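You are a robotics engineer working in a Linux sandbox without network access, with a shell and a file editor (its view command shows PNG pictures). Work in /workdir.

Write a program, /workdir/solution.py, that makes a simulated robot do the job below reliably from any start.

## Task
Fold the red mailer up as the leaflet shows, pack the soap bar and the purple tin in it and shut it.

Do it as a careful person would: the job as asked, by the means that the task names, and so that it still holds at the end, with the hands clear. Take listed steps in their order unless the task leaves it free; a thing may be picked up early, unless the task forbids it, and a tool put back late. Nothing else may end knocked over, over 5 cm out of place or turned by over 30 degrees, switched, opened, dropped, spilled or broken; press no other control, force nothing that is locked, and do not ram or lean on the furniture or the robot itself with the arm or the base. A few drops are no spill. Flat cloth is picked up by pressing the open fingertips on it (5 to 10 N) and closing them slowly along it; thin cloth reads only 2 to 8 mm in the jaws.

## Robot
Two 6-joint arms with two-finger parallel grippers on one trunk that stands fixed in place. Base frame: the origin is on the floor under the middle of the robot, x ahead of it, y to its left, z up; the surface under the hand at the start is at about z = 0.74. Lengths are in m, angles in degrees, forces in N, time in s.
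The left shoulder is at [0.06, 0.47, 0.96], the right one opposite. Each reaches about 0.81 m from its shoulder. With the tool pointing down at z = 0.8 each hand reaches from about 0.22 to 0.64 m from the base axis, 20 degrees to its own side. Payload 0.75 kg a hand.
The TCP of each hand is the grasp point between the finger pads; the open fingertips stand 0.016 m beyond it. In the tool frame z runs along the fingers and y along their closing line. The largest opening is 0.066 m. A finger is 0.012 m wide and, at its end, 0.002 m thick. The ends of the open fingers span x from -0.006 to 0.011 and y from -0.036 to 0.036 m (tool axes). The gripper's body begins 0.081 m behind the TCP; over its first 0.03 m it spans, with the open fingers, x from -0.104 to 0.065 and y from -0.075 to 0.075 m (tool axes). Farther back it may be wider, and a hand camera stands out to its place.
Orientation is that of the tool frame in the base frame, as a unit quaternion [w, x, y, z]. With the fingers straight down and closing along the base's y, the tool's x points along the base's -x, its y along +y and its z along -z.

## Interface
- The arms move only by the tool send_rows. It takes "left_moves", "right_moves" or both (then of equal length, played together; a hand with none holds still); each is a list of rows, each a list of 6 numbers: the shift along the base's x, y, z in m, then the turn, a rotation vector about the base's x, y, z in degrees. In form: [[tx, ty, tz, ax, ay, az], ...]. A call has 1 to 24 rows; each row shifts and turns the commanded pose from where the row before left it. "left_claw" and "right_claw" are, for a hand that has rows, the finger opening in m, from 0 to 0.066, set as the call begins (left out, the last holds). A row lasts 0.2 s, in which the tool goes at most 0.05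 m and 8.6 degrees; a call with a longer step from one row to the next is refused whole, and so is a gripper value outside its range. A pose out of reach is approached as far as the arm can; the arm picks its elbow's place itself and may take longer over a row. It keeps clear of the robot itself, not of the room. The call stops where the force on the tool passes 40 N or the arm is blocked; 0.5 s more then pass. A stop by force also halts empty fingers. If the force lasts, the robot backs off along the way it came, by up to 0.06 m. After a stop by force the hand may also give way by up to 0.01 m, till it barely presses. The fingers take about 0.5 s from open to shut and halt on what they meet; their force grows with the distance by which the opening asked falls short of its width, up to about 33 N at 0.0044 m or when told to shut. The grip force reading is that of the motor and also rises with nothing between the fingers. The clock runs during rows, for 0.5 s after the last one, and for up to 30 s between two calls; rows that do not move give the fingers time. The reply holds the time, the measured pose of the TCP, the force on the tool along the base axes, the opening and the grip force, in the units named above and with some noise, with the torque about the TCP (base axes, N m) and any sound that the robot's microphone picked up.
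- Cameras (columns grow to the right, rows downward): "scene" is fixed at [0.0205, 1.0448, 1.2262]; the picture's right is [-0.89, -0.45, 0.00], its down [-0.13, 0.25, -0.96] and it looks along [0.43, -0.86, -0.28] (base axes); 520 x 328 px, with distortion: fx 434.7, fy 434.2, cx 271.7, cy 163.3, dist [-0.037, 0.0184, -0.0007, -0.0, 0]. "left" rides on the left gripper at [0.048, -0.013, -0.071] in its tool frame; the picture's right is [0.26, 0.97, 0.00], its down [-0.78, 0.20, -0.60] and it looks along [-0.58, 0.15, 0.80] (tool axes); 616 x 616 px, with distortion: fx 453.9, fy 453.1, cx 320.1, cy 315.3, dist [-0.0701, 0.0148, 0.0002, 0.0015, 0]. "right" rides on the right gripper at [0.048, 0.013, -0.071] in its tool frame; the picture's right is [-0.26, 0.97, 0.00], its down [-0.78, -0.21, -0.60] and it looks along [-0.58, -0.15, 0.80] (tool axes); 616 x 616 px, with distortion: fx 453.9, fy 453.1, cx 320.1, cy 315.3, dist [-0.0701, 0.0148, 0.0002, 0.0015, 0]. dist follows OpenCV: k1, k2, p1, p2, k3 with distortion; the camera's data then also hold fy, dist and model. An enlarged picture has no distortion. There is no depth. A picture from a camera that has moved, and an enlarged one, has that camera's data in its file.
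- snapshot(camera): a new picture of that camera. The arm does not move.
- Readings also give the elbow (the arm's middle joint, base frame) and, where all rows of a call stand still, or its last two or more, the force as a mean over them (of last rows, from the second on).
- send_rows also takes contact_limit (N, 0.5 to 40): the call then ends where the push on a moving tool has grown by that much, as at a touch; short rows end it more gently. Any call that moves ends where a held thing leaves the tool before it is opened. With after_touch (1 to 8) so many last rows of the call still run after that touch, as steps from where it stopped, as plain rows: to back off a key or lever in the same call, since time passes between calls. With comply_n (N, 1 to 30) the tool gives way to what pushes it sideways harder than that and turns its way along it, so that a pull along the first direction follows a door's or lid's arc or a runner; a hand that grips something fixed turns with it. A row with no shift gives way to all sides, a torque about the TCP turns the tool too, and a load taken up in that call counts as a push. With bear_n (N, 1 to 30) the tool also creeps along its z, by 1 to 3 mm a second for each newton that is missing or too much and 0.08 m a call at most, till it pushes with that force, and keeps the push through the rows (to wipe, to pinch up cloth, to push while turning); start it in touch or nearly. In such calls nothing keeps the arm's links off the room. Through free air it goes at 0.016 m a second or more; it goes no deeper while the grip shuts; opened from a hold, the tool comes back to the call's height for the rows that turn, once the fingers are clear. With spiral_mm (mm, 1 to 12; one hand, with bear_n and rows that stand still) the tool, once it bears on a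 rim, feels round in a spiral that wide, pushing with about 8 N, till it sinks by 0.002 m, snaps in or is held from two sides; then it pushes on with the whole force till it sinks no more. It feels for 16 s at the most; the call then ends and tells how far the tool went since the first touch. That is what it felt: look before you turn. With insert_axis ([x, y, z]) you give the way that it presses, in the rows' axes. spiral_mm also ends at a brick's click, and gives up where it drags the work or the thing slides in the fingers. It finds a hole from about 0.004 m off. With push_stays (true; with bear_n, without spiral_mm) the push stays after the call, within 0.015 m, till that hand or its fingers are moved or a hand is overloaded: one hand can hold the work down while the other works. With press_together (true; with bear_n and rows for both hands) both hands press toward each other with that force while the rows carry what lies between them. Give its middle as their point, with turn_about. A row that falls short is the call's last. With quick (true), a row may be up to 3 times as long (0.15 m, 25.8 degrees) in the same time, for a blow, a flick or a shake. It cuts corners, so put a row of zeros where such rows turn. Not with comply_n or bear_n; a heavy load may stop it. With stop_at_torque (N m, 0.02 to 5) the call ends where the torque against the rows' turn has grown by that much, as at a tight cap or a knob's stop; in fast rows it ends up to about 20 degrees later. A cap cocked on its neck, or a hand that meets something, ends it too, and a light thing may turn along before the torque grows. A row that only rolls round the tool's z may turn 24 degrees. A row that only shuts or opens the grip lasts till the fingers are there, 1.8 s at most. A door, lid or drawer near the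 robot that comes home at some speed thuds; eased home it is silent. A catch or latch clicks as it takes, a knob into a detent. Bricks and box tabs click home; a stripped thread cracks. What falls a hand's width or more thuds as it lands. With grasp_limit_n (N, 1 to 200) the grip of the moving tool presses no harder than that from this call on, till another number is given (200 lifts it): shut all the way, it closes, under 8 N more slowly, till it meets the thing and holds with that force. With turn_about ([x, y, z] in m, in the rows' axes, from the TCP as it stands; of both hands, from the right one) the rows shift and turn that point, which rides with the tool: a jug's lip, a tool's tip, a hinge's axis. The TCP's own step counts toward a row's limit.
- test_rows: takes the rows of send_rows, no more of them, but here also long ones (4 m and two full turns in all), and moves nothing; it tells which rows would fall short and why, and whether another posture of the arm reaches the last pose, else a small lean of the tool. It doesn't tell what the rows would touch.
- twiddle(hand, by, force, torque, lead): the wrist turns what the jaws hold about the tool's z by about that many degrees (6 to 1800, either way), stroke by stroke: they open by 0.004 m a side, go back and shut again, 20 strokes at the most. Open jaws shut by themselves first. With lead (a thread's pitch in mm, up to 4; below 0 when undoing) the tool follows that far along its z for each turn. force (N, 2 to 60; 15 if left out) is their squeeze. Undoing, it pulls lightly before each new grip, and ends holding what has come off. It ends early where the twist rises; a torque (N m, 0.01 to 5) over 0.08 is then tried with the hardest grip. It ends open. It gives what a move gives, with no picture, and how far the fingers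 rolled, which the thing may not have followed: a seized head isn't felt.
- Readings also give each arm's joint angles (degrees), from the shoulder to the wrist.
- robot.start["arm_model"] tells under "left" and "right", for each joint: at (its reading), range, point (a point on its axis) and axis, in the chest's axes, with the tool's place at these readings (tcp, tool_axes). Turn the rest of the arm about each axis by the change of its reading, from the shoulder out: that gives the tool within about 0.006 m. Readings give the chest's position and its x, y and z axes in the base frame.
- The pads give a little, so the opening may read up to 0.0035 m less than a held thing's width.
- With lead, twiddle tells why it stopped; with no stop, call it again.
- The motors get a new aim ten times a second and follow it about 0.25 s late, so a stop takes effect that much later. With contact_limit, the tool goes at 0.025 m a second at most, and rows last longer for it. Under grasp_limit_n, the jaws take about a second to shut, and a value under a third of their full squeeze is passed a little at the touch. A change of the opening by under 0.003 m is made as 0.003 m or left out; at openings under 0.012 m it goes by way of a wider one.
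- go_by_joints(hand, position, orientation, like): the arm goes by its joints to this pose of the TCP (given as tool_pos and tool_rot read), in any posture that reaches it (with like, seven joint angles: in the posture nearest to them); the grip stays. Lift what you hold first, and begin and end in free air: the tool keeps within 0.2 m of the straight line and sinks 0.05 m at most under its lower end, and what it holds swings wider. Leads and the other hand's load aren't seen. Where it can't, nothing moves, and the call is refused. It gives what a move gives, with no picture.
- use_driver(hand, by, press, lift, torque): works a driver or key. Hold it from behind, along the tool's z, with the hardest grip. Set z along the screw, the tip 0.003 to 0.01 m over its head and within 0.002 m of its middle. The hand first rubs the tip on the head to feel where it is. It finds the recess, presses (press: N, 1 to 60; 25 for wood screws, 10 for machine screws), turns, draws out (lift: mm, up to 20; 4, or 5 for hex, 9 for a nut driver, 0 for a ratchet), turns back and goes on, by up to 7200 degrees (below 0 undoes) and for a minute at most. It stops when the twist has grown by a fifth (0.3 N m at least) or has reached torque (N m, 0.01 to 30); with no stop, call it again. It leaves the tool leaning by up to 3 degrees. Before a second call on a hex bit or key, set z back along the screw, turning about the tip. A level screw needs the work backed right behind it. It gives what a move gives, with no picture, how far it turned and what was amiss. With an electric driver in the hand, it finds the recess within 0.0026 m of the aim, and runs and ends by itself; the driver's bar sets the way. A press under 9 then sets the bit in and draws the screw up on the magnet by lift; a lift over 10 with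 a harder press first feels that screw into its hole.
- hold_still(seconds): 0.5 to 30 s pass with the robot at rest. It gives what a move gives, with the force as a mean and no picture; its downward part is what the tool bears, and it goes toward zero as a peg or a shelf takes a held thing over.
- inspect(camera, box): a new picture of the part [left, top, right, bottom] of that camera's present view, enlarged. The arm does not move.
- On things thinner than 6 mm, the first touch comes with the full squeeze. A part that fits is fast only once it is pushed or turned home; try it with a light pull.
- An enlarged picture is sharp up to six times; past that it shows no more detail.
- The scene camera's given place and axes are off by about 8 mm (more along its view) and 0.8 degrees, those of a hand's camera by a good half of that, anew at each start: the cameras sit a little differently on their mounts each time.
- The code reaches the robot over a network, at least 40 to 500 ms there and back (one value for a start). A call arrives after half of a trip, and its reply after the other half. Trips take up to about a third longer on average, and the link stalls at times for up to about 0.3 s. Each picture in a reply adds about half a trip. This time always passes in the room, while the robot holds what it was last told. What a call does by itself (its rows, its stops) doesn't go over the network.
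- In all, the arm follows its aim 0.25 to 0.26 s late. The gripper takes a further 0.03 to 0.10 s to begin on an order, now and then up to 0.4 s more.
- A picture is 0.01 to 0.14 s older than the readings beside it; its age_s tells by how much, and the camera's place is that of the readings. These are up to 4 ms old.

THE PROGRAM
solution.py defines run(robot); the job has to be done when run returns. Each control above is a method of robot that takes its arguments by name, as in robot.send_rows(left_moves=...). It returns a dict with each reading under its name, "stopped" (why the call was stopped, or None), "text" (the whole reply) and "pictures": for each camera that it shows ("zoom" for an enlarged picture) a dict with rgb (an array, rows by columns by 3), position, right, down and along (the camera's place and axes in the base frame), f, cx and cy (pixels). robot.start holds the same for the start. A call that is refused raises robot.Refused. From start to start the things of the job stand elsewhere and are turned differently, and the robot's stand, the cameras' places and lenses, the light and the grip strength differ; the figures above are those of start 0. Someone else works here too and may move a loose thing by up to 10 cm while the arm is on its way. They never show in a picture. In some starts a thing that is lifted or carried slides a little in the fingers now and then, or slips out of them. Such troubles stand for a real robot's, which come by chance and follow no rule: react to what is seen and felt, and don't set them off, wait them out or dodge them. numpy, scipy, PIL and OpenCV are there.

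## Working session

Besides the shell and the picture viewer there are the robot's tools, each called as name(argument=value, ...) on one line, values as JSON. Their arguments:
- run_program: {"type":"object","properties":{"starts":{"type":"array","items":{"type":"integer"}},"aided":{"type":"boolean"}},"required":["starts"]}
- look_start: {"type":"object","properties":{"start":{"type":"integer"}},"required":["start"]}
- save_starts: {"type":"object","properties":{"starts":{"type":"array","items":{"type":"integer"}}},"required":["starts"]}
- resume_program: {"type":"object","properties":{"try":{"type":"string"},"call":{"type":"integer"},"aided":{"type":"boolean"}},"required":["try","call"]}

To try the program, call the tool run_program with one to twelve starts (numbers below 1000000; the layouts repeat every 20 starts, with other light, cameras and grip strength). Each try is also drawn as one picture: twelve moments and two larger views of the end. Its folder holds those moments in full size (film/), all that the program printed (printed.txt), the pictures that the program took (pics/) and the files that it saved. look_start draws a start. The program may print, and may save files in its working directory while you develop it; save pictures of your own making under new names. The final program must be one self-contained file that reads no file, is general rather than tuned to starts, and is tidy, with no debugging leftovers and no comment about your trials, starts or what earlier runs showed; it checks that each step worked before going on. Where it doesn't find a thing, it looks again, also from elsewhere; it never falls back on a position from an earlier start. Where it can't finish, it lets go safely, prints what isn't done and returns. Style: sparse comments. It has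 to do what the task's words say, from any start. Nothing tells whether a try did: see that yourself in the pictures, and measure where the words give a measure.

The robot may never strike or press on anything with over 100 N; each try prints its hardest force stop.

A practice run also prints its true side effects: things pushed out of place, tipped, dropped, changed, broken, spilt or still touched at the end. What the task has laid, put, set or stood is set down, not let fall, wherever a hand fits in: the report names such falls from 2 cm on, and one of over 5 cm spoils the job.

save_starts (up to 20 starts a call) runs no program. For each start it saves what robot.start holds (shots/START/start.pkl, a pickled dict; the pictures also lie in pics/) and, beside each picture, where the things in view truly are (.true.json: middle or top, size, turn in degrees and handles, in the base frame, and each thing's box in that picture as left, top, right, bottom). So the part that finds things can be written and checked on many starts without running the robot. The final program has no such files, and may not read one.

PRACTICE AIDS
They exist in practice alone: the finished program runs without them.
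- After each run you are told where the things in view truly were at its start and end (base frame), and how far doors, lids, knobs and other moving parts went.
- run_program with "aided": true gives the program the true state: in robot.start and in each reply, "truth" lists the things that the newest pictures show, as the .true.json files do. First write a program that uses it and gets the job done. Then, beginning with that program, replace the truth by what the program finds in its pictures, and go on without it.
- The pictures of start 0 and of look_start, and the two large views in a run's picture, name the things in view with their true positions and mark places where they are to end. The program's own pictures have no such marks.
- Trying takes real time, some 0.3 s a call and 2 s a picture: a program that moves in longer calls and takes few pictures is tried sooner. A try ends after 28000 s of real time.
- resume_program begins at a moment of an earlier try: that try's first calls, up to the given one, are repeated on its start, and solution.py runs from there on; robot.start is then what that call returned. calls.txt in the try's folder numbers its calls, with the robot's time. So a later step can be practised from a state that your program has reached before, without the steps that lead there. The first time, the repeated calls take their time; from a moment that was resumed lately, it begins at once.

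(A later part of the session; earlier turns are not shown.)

```bash
cd /workdir; wc -l dev/*.py; ls runs | tail -5
```

```text
   117 dev/base.py
    42 dev/box.py
    36 dev/cam.py
   102 dev/dbg.py
    73 dev/dry.py
     4 dev/ed.py
    32 dev/exp1.py
    23 dev/exp2.py
    28 dev/exp3.py
    29 dev/exp4.py
    23 dev/exp5.py
    15 dev/exp6.py
    43 dev/exp7.py
   161 dev/eyes.py
   119 dev/fast.py
    10 dev/g1.py
    28 dev/geo1.py
   123 dev/geom.py
   235 dev/hand.py
    28 dev/hmap.py
    28 dev/jfit.py
   851 dev/job.py
   521 dev/job_aided.py
   365 dev/job_breaktop.py
    32 dev/jrec.py
    18 dev/mont.py
    19 dev/o1.py
    16 dev/o10.py
    13 dev/o11.py
    15 dev/o12.py
    27 dev/o13.py
    21 dev/o14.py
    19 dev/o15.py
    16 dev/o16.py
    12 dev/o17.py
    12 dev/o2.py
    16 dev/o3.py
    21 dev/o4.py
    16 dev/o5.py
    17 dev/o6.py
    15 dev/o7.py
    17 dev/o8.py
    22 dev/o9.py
    36 dev/rec.py
   286 dev/shape.py
    13 dev/t1.py
    72 dev/t2.py
    35 dev/t3.py
    10 dev/t4.py
    35 dev/t5.py
    14 dev/t6.py
    13 dev/t7.py
   105 dev/table.py
    19 dev/tape.py
    30 dev/v0.py
     8 dev/v1.py
    24 dev/v2.py
    28 dev/v3.py
    19 dev/v4.py
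    10 dev/v5.py
    18 dev/v6.py
    22 dev/v7.py
    15 dev/v8.py
    20 dev/v9.py
    20 dev/x1.py
    37 dev/x2.py
    19 dev/x3.py
    13 dev/x4.py
    20 dev/x5.py
    18 dev/xhead.py
  4339 total
051_start0
051_start18
051_start2
052_start0
052_start2
```

```bash
cd /workdir; cat dev/job.py
```

```text
def finger(R, way, opening=OPEN):
    """Place along the closing line of the finger that lies toward `way`."""
    return np.sign(R[:, 1] @ way) * opening / 2


def heel(R, way=UP):
    """How far a fingertip's corner stands out from its middle, along `way`."""
    return 0.0065 * abs(R[:, 0] @ way) + 0.002 * abs(R[:, 1] @ way)


def astride(a, b, along, look):
    """Pose and opening that put the fingertips at `a` and `b`, pointing about `along`."""
    y = unit(b - a)
    z = unit(along - y * (along @ y))
    x = np.cross(y, z)
    return at_tip(aim(z, x * np.sign(x @ look)), (a + b) / 2), np.linalg.norm(b - a)


def turned(keys, t):
    """Orientation at `t` between the (t, R) pairs of `keys`."""
    s = np.interp(t, [k[0] for k in keys], np.arange(len(keys)))
    i = min(int(s), len(keys) - 2)
    return blend(pose(keys[i][1]), pose(keys[i + 1][1]), s - i)[:3, :3]


# Views of the flat blank for the left hand (mirrored for the right): fingertip, lean toward, tilt, look toward.
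ROUND = [((0.30, 0.27, 1.00), -60, 0, -60), ((0.33, 0.22, 0.99), 0, 0, 10), ((0.40, 0.16, 0.84), -110, 35, 30),
         ((0.38, 0.20, 0.85), -90, 45, 0), ((0.30, 0.15, 0.83), 0, 8, -25), ((0.36, 0.19, 0.82), -80, 25, -75),
         ((0.38, 0.17, 0.87), 90, 15, -90), ((0.47, 0.17, 0.85), -90, 30, -140), ((0.45, 0.13, 0.85), 0, 18, -175),
         ((0.44, 0.17, 0.90), -90, 40, -150), ((0.40, 0.20, 0.92), -90, 0, -90), ((0.34, 0.25, 0.93), -90, 14, -75)]
PARKED = ROUND[-1]
# Spots on the blank, clear of its creases and slots, where a fingertip can slide it.
SPOTS = np.array([(a * u, b * v, BOARD) for u, v in ((0, 0), (28, 50), (28, 116), (25, 176), (81, 0), (81, 55)) for a in (1, -1) for b in (1, -1)]
                 + [(u, v, BOARD) for u in (135, 185, 237) for v in (-45, 0, 45)]) / 1000
SKIN = np.vstack([lattice(spans, 25) for spans in BODY])


def stance(hand, tip, toward, tilt, look):
    s = hand.sign
    return at_tip(aim(leaning(s * toward, tilt), heading(s * look)), np.array(tip) * (1, s, 1))


def drawn_back(T, far):
    return shifted(T, -T[:3, 2] * far)


def grasp_pose(place, end, pitch, roll=0):
    """Pose with the fingers across a thing lying at `place`, leaning toward one of its ends."""
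    length = place[:3, 0] * end
    return at_tip(rot(length, roll) @ aim(length * np.tan(np.radians(pitch)) - UP, -length), place[:3, 3] + UP * 0.007)


class Job:
    def __init__(self, robot):
        self.robot = robot
        self.arms = Arms(robot)
        self.left, self.right = self.arms.hands
        self.box = Mailer(flat_pose(0.37, 0, 0, TABLE))
        self.table = None
        self.holder, self.held_at, self.loose = None, None, {}
        self.peak = {'front': 143.5, 'back': 147.5}
        self.packed = {}

    def go(self, paths, **how):
        self.arms.move(paths, free=True, **how)
        show(self, 'go', list(paths))
        self.arms.settle(list(paths))

    def travel(self, paths, **how):
        paths = {h: h.route(p if isinstance(p, list) else [p]) for h, p in paths.items()}
        self.arms.move(paths, free=True, **dict(dict(speed=0.22), **how))

    def other(self, hand):
        return self.right if hand is self.left else self.left

    def park(self, *hands):
        away = [h for h in hands or self.arms.hands if np.abs(gap(h.goal, stance(h, *PARKED))).max() > 0.002]
        if away:
            self.travel({h: stance(h, *PARKED) for h in away}, grip={h: OPEN for h in away}, rest=1)

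    def shots(self, *hands):
        shots = [Shot(self.robot.snapshot(camera=h.side)['pictures'][h.side], h) for h in hands or self.arms.hands]
        for shot in shots:
            for part in self.other(shot.hand).parts():
                shot.hide(part)
        keep(self, shots)
        return shots

    def survey(self):
        """Look at the flat blank from all round, calibrate both arms on it and map the table."""
        box, hands = self.box, self.arms.hands
        self.travel({h: pose(aim(-UP, heading(-h.sign * 45)), (0.3, h.sign * 0.33, 1.0)) for h in hands}, speed=0.15)
        for _ in range(3):
            shots = []
            for view in ROUND:
                self.travel({h: stance(h, *view) for h in hands}, rest=1)
                shots += self.shots()
            box.place = flat_pose(0.37, 0, 0, TABLE)
            search(box, shots[:2] + [Picture(self.robot.snapshot(camera='scene')['pictures']['scene'])], 0.2, 180)
            good = calibrate(box, shots, hands)
            for h in hands:
                h.goal = h.chain.frames(h.q_goal + h.offset)[0]
                learn_tint(box, shots, h)
            log('good views', [sum(shot.hand is h for shot in good) for h in hands], self.left.offset, self.right.offset)
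            if all(sum(shot.hand is h for shot in good) >= 6 for h in hands) and self.in_place(shots[-2:]):
                self.table = Table(box, shots)
                if all(place is not None for place in self.table.items.values()):
                    return
        raise Trouble('the mailer, the soap bar and the tin were not all found')

    def in_place(self, shots):
        """Whether the mailer is still about where it was last seen; if so, its place is brought up to date."""
        box, was = self.box, self.box.place
        share = refine(box, shots, (16, 10, 6, 4), place=0.004)[1]
        judge(self, share, 'glance')
        if share > 0.35 and np.linalg.norm(gap(was, box.place) / (1, 1, 1, 1, 1, 10)) < 0.009:
            return True
        box.place = was
        return False

    def look(self):
        """See where the mailer lies and how its creases stand, with the hands that are free."""
        hands = [h for h in self.arms.hands if h is not self.holder]
        self.park(*hands)
        share = track(self.box, self.shots(*hands), self.loose)
        judge(self, share)

    def clearance(self, T, fingers=()):
        """How far the gripper at this pose stays from the mailer and from what stands on the table."""
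        points = apply(T, np.vstack([SKIN, *fingers]))
        return min(SHAPE.distance(self.box.frames(), points), self.table.headroom(points), points[:len(SKIN), 2].min() - TABLE)

    def comfort(self, hand, grasp):
        """How well a grasp suits the arm and the room there is; below zero it will not do."""
        ease = hand.ease(grasp)
        if ease < 3:
            return -1.0
        room = min(self.clearance(T, finger_hulls(0.056, 0)) for T in (grasp, drawn_back(grasp, 0.05), drawn_back(grasp, 0.1)))
        return min((min(ease, hand.ease(drawn_back(grasp, 0.1))) - 3) / 20, (room - 0.003) / 0.025, 1.0)

    def best_grasp(self, place, hands, pitches):
        options = [(self.comfort(hand, grasp_pose(place, end, pitch, roll)), abs(roll) / 40 + abs(pitch - 17) / 30, hand, end, pitch, roll)
                   for hand in hands for end in (1, -1) for pitch in pitches for roll in range(-21, 22, 7)]
        options = [option for option in options if option[0] > 0]
        log('grasp', len(options), options and max(options, key=lambda o: o[0] - o[1]))
        return max(options, key=lambda o: o[0] - o[1])[2:] if options else None

    def find(self, name):
        """Look for a thing that is not where it was, from one side of the table and then from further round."""
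        for view in ROUND[:2] + [((0.42, 0.27, 0.98), 0, 15, 20), ((0.36, 0.27, 1.0), 0, 5, 170)]:
            self.travel({h: stance(h, *view) for h in self.arms.hands}, grip={h: OPEN for h in self.arms.hands}, rest=1)
            place = find_item(self.shots(), name, self.table.free(self.box))
            if place is not None:
                self.table.items[name] = place
                return self.park()
        raise Trouble('the %s was not found' % name)

    def close_in(self, hand, name, end, pitch, roll):
        """Bring the open fingers astride a thing, looking on the way; False if it is not, or does not stay, where it was."""
        items = self.table.items
        for far, within in ((0.055, 0.012), (0.025, 0.005)):
            was = items[name]
            self.go({hand: drawn_back(grasp_pose(was, end, pitch, roll), far)}, grip={hand: 0.058})
            seen = find_item(self.shots(hand), name, self.table.free(self.box) & item_patch(was, 0.05))
            checked(self, name, seen)
            items[name] = seen if seen is None or seen[:3, 0] @ was[:3, 0] > 0 else seen @ flat_pose(0, 0, 180)
            if seen is None or np.abs(gap(was, items[name]) / (1, 1, 1, 1, 1, 18)).max() > within:
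                return False
        self.go({hand: grasp_pose(items[name], end, pitch, roll)}, speed=0.06)
        note(self, 'astride', True)
        return hand.miss()[2] < 0.009

    def pick(self, name, pitches):
        """Take a thing across its width; returns the hand and its pitch, or None where no such grasp fits."""
        arms, items = self.arms, self.table.items
        for _ in range(6):
            if items[name] is None:
                self.find(name)
            choice = self.best_grasp(items[name], arms.hands, pitches)
            if choice is None:
                return None
            hand, end, pitch, roll = choice
            self.park(self.other(hand))
            above = drawn_back(grasp_pose(items[name], end, pitch, roll), 0.1)
            self.travel({hand: above}, grip={hand: 0.058})
            if self.close_in(hand, name, end, pitch, roll):
                arms.move({}, grip={hand: 0}, rest=5, grasp_limit_n=14)
                self.travel({hand: drawn_back(hand.goal, 0.025)}, speed=0.08)
                note(self, 'held')
                if self.holds(hand):
                    return hand, pitch
                arms.move({}, grip={hand: OPEN}, rest=2, grasp_limit_n=200)
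            self.travel({hand: above})
        raise Trouble('the %s could not be picked up' % name)

    def holds(self, hand):
        return 0.037 < hand.width < 0.048

    def set_down(self, hand, down):
        """Lower the thing in the hand until it bears, let go of it and draw back."""
        self.go({hand: drawn_back(down, 0.03)})
        self.go({hand: shifted(down, UP * 0.006)}, speed=0.06)
        note(self, 'low', True)
        self.arms.move({hand: down}, push={hand: -UP * 5}, speed=0.03, rest=1)
        note(self, 'down')
        self.arms.move({}, grip={hand: 0.05}, push={hand: (0, 0, 0)}, rest=3, grasp_limit_n=200)
        self.travel({hand: drawn_back(down, 0.1)}, rest=1)
        note(self, 'off', True)

    def set_aside(self, name, needed):
        """Put a thing where it is out of the way and easy to take."""
        table = self.table
        taken = self.pick(name, (17, 5, 30, 42))
        if taken is None:
            raise Trouble('the %s is out of reach' % name)
        hand, pitch = taken
        others = [item_patch(place, 0.03) for other, place in table.items.items() if other != name and other not in self.packed]
        for place in table.resting_places(np.any([needed] + others, 0), hand.sign):
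            ease, end = max((min(self.comfort(hand, grasp_pose(place, end, p)) for p in {17, pitch}), end) for end in (1, -1))
            if ease > 0.3:
                break
        else:
            place, end = table.items[name], np.sign(table.items[name][:3, 0] @ hand.goal[:3, 2])
        down = grasp_pose(place, end, pitch)
        log('aside', name, sv(place[:3, 3], 3), yaw_of(place))
        self.travel({hand: [shifted(hand.goal, UP * 0.012), drawn_back(down, 0.038)]}, speed=0.15)
        self.set_down(hand, down)
        table.items[name] = place

    def slide(self):
        """One stroke of the flat blank toward the work place, under two fingertips."""
        box, arms = self.box, self.arms
        way = self.table.way_to_work(box)
        way = way[:1 + (len(way) - 1) // int(abs(wrap(yaw_of(way[-1]) - yaw_of(way[0]))) / 50 + 1)]
        tracks = np.array([apply(place, SPOTS) for place in way])
        tools = {h: aim(leaning(-h.sign * 90, 20), heading(0)) for h in arms.hands}

        def strain(hand):
            stretch = np.linalg.norm(tracks - 0.22 * tools[hand][:, 2] - hand.chain.point[0], axis=2)
            return np.max([stretch - 0.53, 0.3 - tracks[..., 0], tracks[..., 0] - 0.48, 0.025 - read_map(self.table.inland, tracks), 0 * stretch], (0, 1))
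        apart = (tracks[:, :, None, 1] - tracks[:, None, :, 1]).min(0)
        cost = strain(self.left)[:, None] + strain(self.right) + 3 * np.maximum(0.15 - apart, 0) + 0.05 * np.abs(apart - 0.22)
        chosen = dict(zip(arms.hands, np.unravel_index(cost.argmin(), cost.shape)))
        log('slide', [sv(SPOTS[k] * 1000, 0) for k in chosen.values()], 'cost %.3f' % cost.min(), sv(way[-1][:2, 3], 3), yaw_of(way[-1]))
        self.hold(self.left, *SPOTS[chosen[self.left], :2] * 1000, tools[self.left], 17)
        spot = self.spot(*SPOTS[chosen[self.right], :2] * 1000, tools[self.right])
        self.travel({self.right: drawn_back(spot, 0.08)}, grip={self.right: 0})
        self.pin(self.right, spot, 17)
        paths = {h: [shifted(h.goal, p - tracks[0, k]) for p in tracks[1:, k]] for h, k in chosen.items()}
        drag = {h: 5 * unit(tracks[-1, k] - tracks[-2, k] + 1e-9) - 17 * UP for h, k in chosen.items()}
        arms.move(paths, push=drag, speed=0.06, rest=1)
        note(self, 'slid')
        for h in arms.hands:
            h.catch_up(way=unit(drag[h] * (1, 1, 0)))
        arms.move({h: h.goal for h in arms.hands}, rest=1)
        note(self, 'caught up')
        self.holder = None
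        self.lift_off(*arms.hands)
        box.place = way[-1]

    def bear(self, hand, goal, push, y=0.0, rounds=1):
        """Go to `goal` pushing, then take the place where the fingertip stopped as the goal."""
        self.arms.move({hand: goal}, push={hand: push}, speed=0.04, rest=1)
        for _ in range(rounds):
            way = unit(push)
            self.arms.move({hand: shifted(hand.goal, way * (hand.miss(y) @ way))}, speed=0.04, rest=1)

    def hold(self, hand, u, v, R, force=16):
        """Pin the mailer down with shut fingers, while the other hand's camera watches that it has not been moved."""
        if self.holder is hand and self.held_at == (u, v):
            return
        self.let_go()
        self.park(self.other(hand))
        self.travel({hand: shifted(drawn_back(self.spot(u, v, R), 0.08), UP * 0.012)}, grip={hand: 0})
        self.confirm(self.other(hand))
        self.pin(hand, self.spot(u, v, R), force)
        self.holder, self.held_at = hand, (u, v)
        self.confirm(self.other(hand))

    def spot(self, u, v, R):
        return at_tip(R, self.box.at(u, v, BOARD) + UP * heel(R))

    def pin(self, hand, spot, force):
        self.go({hand: shifted(spot, UP * 0.008)})
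        self.bear(hand, spot, -UP * force)

    def confirm(self, hand):
        if not self.in_place(self.shots(hand)):
            raise Trouble('the mailer has moved')

    def lift_off(self, *hands):
        for h in hands:
            h.trim = np.zeros(3)
        self.arms.move({h: shifted(h.goal, UP * 0.012) for h in hands}, push={h: (0, 0, 0) for h in hands}, speed=0.05)
< truncated lines 297-579 >
..., (0, s)), self.box.tool(-s * 90, 7, 0), (7, 20, 40, 62), 9, 2)
        self.withdraw(hand, UP * 0.005 + self.box.way(0, s * 0.015, 0), 0.03)
        self.box.angle[inner] = 30

    def lift_side(self, hand):
        """Slip a finger under the raised end of the side flap and stand the outer wall up."""
        s, side, box = hand.sign, hand.side + ' ', self.box
        self.hold_floor(self.other(hand))
        keys = [(20, box.tool(-s * 90, 50, 0)), (90, box.tool(-s * 90, 48, 0))]
        y = finger(keys[0][1], -UP)
        start = at_tip(keys[0][1], box.at(-10, s * 203, 6), y)
        self.travel({hand: shifted(start, box.way(0, s * 0.01, 0.04))}, grip={hand: OPEN})
        self.go({hand: start})
        note(self, 'beside', True)
        self.arms.move({hand: at_tip(keys[0][1], box.at(-10, s * 160, 8), y)}, push={hand: box.way(0, -s * 1, 0)}, speed=0.04)
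        near(self, 'wedge', hand, y, True, **{side[0] + 'O': 10, side[0] + 'I': 30})

        def place(a):
            return at_tip(turned(keys, a), box.at(-10, s * 163, -1, side + 'inner', {side + 'outer': a, side + 'top': 4, side + 'inner': 29}), y)
        self.expect = {side[0] + 'O': 1}
        self.swing(hand, place, (2, 18, 50, 80, 94), y, lambda a: box.frame(side + 'outer', {side + 'outer': a})[:3, 2] * a / 45)
        self.arms.wait(5)
        state(self)
        self.ease_back(hand, [place(70), place(45)])
        note(self, 'back', **{side[0] + 'O': 50})
        self.withdraw(hand, box.way(0, s * 0.01, 0), 0.09)
        note(self, 'off', True)
        box.angle[side + 'outer'] = 50

    def roll_side(self, hand):
        s, side, box, arms = hand.sign, hand.side + ' ', self.box, self.arms
        # Angles of the three creases, how far out the upper finger bears, and where the lower one is.
        keys = np.array([(40, 0, 25, 10, 165, 22), (92, 3, 28, 10, 100, 36), (92, 45, 32, 10, 93, 35), (92, 88, 35, 10, 91, 34),
                         (90, 90, 48, 24, 91, 32), (90, 88, 62, 36, 91, 22), (90, 88, 66, 47, 91, 12)], float)

        def place(t):
            outer, top, inner, far, v, w = (np.interp(t, range(len(keys)), column) for column in keys.T)
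            angles = {side + 'outer': outer, side + 'top': top, side + 'inner': inner}
            upper = apply(inv(box.place), box.at(0, s * (150 + far), 0, side + 'inner', angles)) * 1000
            return self.jaws(s, (v, w), (s * upper[1], upper[2])), box.frame(side + 'inner', angles)[:3, 2], angles
        self.hold_floor(self.other(hand))
        (start, opening), _, _ = place(0)
        clicks = arms.clicks
        self.travel({hand: shifted(start, box.way(0, s * 0.03, 0.03))}, grip={hand: opening})
        self.go({hand: start})
        note(self, 'open', True)
        for t in (0.5, 1, 1.5, 2, 2.5, 3, 3.5, 4, 4.5, 5, 6):
            (goal, opening), way, angles = place(t)
            arms.move({hand: goal}, grip={hand: opening}, push={hand: way * np.interp(t, (0, 1, 1.5, 3, 4, 5), (1, 3, 6, 6, 3, 0)) * (np.abs(UP) if t > 2.7 else 1)}, speed=0.05)
            hand.catch_up(0, gain=0.5)
            near(self, 'roll %.1f' % t, hand, 0, t in (1, 2, 3, 4, 5), **{SHORT[k]: a for k, a in angles.items()})
            if t == 3:
                self.let_go()
                self.park(self.other(hand))
                near(self, 'alone', hand)
        hand.trim = np.zeros(3)
        for opening in (0.022, 0.016, 0.011, 0):
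            arms.move({hand: self.jaws(s, (90, 14), (90 - max(opening * 1000, 10), 14))[0]}, grip={hand: opening}, rest=2)
            near(self, 'pinch', hand, 0, opening == 0, **{side[0] + 'T': 90, side[0] + 'I': 90})
        for limit, down in ((8, 14), (5, 14), (3, 14)):
            arms.move({hand: shifted(hand.goal, -UP * 0.003)}, grip={hand: 0}, push={hand: -UP * down}, rest=3, grasp_limit_n=limit)
            near(self, 'ease %d' % limit, hand, 0, True)
            if arms.clicks > clicks:
                break
        hand.trim = np.zeros(3)
        arms.move({}, grip={hand: 0.025}, push={hand: (0, 0, 0)}, rest=3, grasp_limit_n=200)
        near(self, 'open', hand, 0, True)
        self.travel({hand: [shifted(hand.goal, box.way(0, 0, 0.03)), shifted(hand.goal, box.way(-0.018, 0, 0.07))]})
        note(self, 'off', True)
        box.angle.update({side + 'outer': 90, side + 'top': 81, side + 'inner': 98})

    def pack(self, name):
        box = self.box
        taken = self.pick(name, (17,))
        if taken is None:
            return self.set_aside(name, self.table.needed(box, [box.place]))
        hand, s = taken[0], taken[0].sign
        slot = -s if s in self.packed.values() else s
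        down = at_tip(box.tool(0, 17, 180), box.at(5, slot * 27, BOARD + 7))
        lane = [at_tip(down[:3, :3], box.at(u, v, w)) for u, v, w in ((-5, s * 287, 130), (-15, s * 147, 110), (-11, slot * 27, 90))]
        self.travel({hand: [drawn_back(hand.goal, 0.075)] + lane}, speed=0.15)
        if not self.holds(hand):
            raise Trouble('the %s slipped out' % name)
        self.set_down(hand, down)
        self.arms.move({}, grip={hand: OPEN}, rest=1)
        self.shots(hand)
        self.packed[name] = slot

    def clamp(self, hand):
        """Hold the box by a finished side wall."""
        if self.holder is hand:
            return
        self.let_go()
        self.park(self.other(hand))

        def spot():
            return at_tip(self.box.tool(0, 18, 180), self.box.at(-27, hand.sign * 85, 44))
        self.travel({hand: drawn_back(spot(), 0.06)}, grip={hand: 0.03})
        self.confirm(self.other(hand))
        self.go({hand: spot()})
        self.arms.move({}, grip={hand: 0}, rest=3)
        self.holder, self.held_at = hand, 'wall'
        note(self, 'clamp')
        self.confirm(self.other(hand))

    def crease(self, hand, flap, spot, axes, peak):
        """Pinch a flap of the lid and twist it about its crease."""
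        box, arms = self.box, self.arms
        self.clamp(self.other(hand))

        def place(a):
            angles = {flap: a, 'lid': -a / 18}
            return at_tip(box.frame(flap, angles)[:3, :3] @ axes, box.at(*spot, BOARD / 2, flap, angles))
        self.enter(hand, place(box.angle[flap]), OPEN, 0.06)
        note(self, 'astride', True)
        arms.move({}, grip={hand: 0}, rest=3)
        self.expect = {SHORT[flap]: 1}
        self.swing(hand, place, np.linspace(box.angle[flap], peak, 4))
        arms.wait(8)
        state(self)
        hand.trim = np.zeros(3)
        arms.move({hand: [place(peak * t) for t in (0.85, 0.7, 0.58)]})
        note(self, 'back', **{SHORT[flap]: peak * .58})
        self.release(hand, 0.06)
        note(self, 'off', True)
        box.angle[flap] = 0.58 * peak

    def crease_tuck(self, hand):
        self.crease(hand, 'tuck', (242, hand.sign * 54), aim(heading(-hand.sign * 106), (-1, 0, 0)), 100)

    def crease_wing(self, hand):
        self.crease(hand, hand.side + ' wing', (176, hand.sign * 107), aim(heading(-hand.sign * 143), (1, 0, 0)), 85)

    def overfold(self, hand, flap, spot, along, look, stops):
        """One finger sweeps a flap of the lid over; past square the other one backs the lid, and they squeeze."""
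        box, arms = self.box, self.arms
        self.clamp(self.other(hand))
        lid = box.frame('lid', {'lid': -3})

        def place(a):
            front = box.at(*spot, 0, flap, {flap: a, 'lid': -3})
            depth = apply(inv(lid), front)[2] if a > 92 else 0.038
            return astride(front - lid[:3, 2] * depth, front, lid[:3, :3] @ along, lid[:3, :3] @ look)
        stops = (box.angle[flap] - 32,) + stops
        self.enter(hand, *place(stops[0]), 0.07)
        note(self, 'behind', True)
        for first, last in zip(stops, stops[1:]):
            arms.move({hand: [place(a)[0] for a in np.linspace(first, last, 4)[1:]]}, grip={hand: place(last)[1]}, speed=0.04)
            hand.catch_up(gain=0.6)
            near(self, 'at %d' % last, hand, 0, last in (90, stops[-1]), **{SHORT[flap]: last})
        arms.wait(10)
        state(self)
        hand.trim = np.zeros(3)
        for a in np.array([0.87, 0.7, 0.5]) * stops[-1]:
            arms.move({hand: place(a)[0]}, grip={hand: place(a)[1]})
            near(self, 'back %d' % a, hand, 0, False, **{SHORT[flap]: max(a, stops[-1] * .6)})
        self.travel({hand: drawn_back(hand.goal, 0.06)})
        note(self, 'off', True)
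        box.angle[flap] = 0.615 * stops[-1]

    def fold_tuck(self, hand):
        self.overfold(hand, 'tuck', (251, hand.sign * 24), heading(180 + hand.sign * 34), (0, hand.sign, 0), (65, 90, 108, 125))

    def fold_wing(self, hand):
        self.overfold(hand, hand.side + ' wing', (172, hand.sign * 113), heading(-hand.sign * 102), (1, 0, 0), (65, 90, 110, 130, 143, 152))

    def shut(self):
        box, arms, hand = self.box, self.arms, self.right
        self.let_go()
        self.look()
        stop = at_tip(box.tool(-64, 51, 40), box.at(-68, 44, 41))
        lane = [shifted(stop, box.way(-0.02, 0.08, 0.06)), shifted(stop, box.way(-0.012, 0, 0))]
        self.travel({self.left: lane}, grip={self.left: 0})
        self.go({self.left: stop})

        def place(a, tuck=None, opening=OPEN):
            behind = box.at(np.interp(a, (0, 50), (195, 186)), 8, -1, 'lid', {'lid': a})
            ahead = behind + box.way(-opening, 0, 0) if tuck is None else box.at(241, 8, -1, 'tuck', {'lid': a, 'tuck': tuck})
            return astride(behind, ahead, box.way(*leaning(90, 19)), box.way(0, 1, 0))
        start = place(box.angle['lid'] - 8)[0]
        self.travel({hand: shifted(start, UP * 0.04)}, grip={hand: OPEN})
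        self.go({hand: start})
        note(self, 'behind', True)
        y = finger(start[:3, :3], box.way(1, 0, 0))
        self.expect = {'lid': 1}
        self.swing(hand, lambda a: place(a)[0], (box.angle['lid'] - 8, 15, 32, 42), y)
        goal, opening = place(46, 45)
        hand.trim = np.zeros(3)
        for width in np.linspace(OPEN, opening, 3):
            arms.move({hand: shifted(goal, -goal[:3, 1] * np.sign(y) * (width - opening) / 2)}, grip={hand: width}, speed=0.06)
        near(self, 'astride', hand, 0, True, lid=46)
        for a, tuck in ((47, 70), (48, 90), (50, 108), (62, 108), (73, 106)):
            goal, opening = place(a, tuck)
            arms.move({hand: goal}, grip={hand: opening}, push={hand: -UP * max(a - 50, 0) / 12}, speed=0.04, rest=1)
            hand.catch_up(gain=0.6)
            near(self, 'guide %d' % a, hand, 0, True, lid=a, tuck=max(tuck, 74))
        y *= opening / OPEN
        arms.move({hand: [at_tip(blend(goal, start, t)[:3, :3], apply(place(73 + 7 * t, None, opening)[0], TIP + (0, y, 0)), y) for t in np.arange(1, 6) / 5]}, speed=0.06)
        near(self, 'upright', hand, y, True, lid=81)
        for a, force in ((87, 6), (92, 12)):
            arms.move({hand: place(a, None, opening)[0]}, push={hand: -UP * force}, speed=0.03, rest=1)
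            near(self, 'shut', hand, y, True, lid=a, tuck=90)
        arms.wait(12)
        state(self)
        self.withdraw(hand, UP * 0.03)
        note(self, 'off', True)
        self.park(hand)
        self.travel({self.left: lane[::-1]})
        arms.wait(5)
        note(self, 'later', True)
        box.angle.update({'lid': 91, 'tuck': 88})

    def misplaced(self, far, turn):
        off = gap(self.box.place, self.table.work)
        return np.linalg.norm(off[:3]) > far or abs(np.degrees(off[5])) > turn

    def plan(self):
        """The steps: what each does, how, the creases it may move and their ranges, and how to tell that it is done."""
        a, L, R = self.box.angle, self.left, self.right

        def ears(wall):
            return {'%s %s ear' % (side, wall): (-36, 4) for side in SIDES}

        def beyond(crease, angle):
            return lambda: a[crease] > angle
        yield 'place the blank', (self.arrange,), {}, lambda: not self.misplaced(0.006, 2.5) and not self.in_the_way()
        yield 'raise the front wall', (self.start_front,), {'front': (0, 60)}, beyond('front', 15)
        yield 'fold the front wall', (self.fold_front,), {'front': (10, 100), **ears('front')}, beyond('front', 82.5)
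        yield 'raise the right wing', (self.start_wing,), {'right wing': (0, 50)}, beyond('right wing', 18)
        yield 'raise the back wall', (self.lift_back,), {'back': (0, 70), 'right wing': (0, 50)}, beyond('back', 38)
        yield 'fold the back wall', (self.fold_back,), {'back': (30, 100), **ears('back')}, beyond('back', 83.5)
        for hand in (R, L):
            for wall in ('back', 'front'):
                ear = '%s %s ear' % (hand.side, wall)
                yield 'fold the ' + ear, (self.fold_ear, hand, wall), {wall: (56, 100), ear: (-60, 110)}, beyond(ear, 80)
        yield 'stand the front wall', (self.stand_front,), {'front': (60, 96)}, beyond('front', 81)
        yield 'stand the back wall', (self.stand_back,), {'back': (60, 96), 'right wing': (-20, 36)}, lambda: a['back'] > 81 and a['right wing'] < 12
        for hand in (L, R):
            outer, top, inner = (hand.side + name for name in (' outer', ' top', ' inner'))
            yield 'raise the %s flap' % hand.side, (self.start_side, hand), {inner: (0, 50)}, beyond(inner, 18)
            yield 'stand the %s wall' % hand.side, (self.lift_side, hand), {outer: (0, 70), inner: (0, 50)}, beyond(outer, 38)
            yield 'lock the %s wall' % hand.side, (self.roll_side, hand), {outer: (42, 94), top: (1, 89), inner: (18, 102)}, lambda: a[outer] > 85 and a[top] + a[inner] > 165
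        for name in ITEMS:
            yield 'pack the ' + name, (self.pack, name), {}, lambda: name in self.packed
        yield 'crease the tuck flap', (self.crease_tuck, R), {'tuck': (0, 80)}, beyond('tuck', 45)
        for hand in (R, L):
            wing = hand.side + ' wing'
            yield 'crease the ' + wing, (self.crease_wing, hand), {wing: (-10, 70)}, beyond(wing, 38)
            yield 'fold the ' + wing, (self.fold_wing, hand), {wing: (40, 110)}, beyond(wing, 88)
        yield 'fold the tuck flap', (self.fold_tuck, L), {'tuck': (40, 100)}, beyond('tuck', 69)
        yield 'shut the lid', (self.shut,), {'lid': (0, 96), 'tuck': (50, 100)}, beyond('lid', 86)

    def in_the_way(self):
        needed = self.table.needed(self.box, self.table.way_to_work(self.box))
        return [(name, needed) for name, place in self.table.items.items() if (needed & item_patch(place, -0.004)).any()]

    def arrange(self):
        for name, needed in self.in_the_way():
            self.set_aside(name, needed)
        if self.misplaced(0.006, 2.5):
            self.slide()

    def do(self, what, action, loose, done):
        self.stage = what
        for attempt in range(8 if action[0] == self.arrange else 3):
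            if done():
                return
            self.loose = loose
            log('STEP', what, attempt or '')
            action[0](*action[1:])
            self.look()
        if not done():
            raise Trouble('could not ' + what)
```

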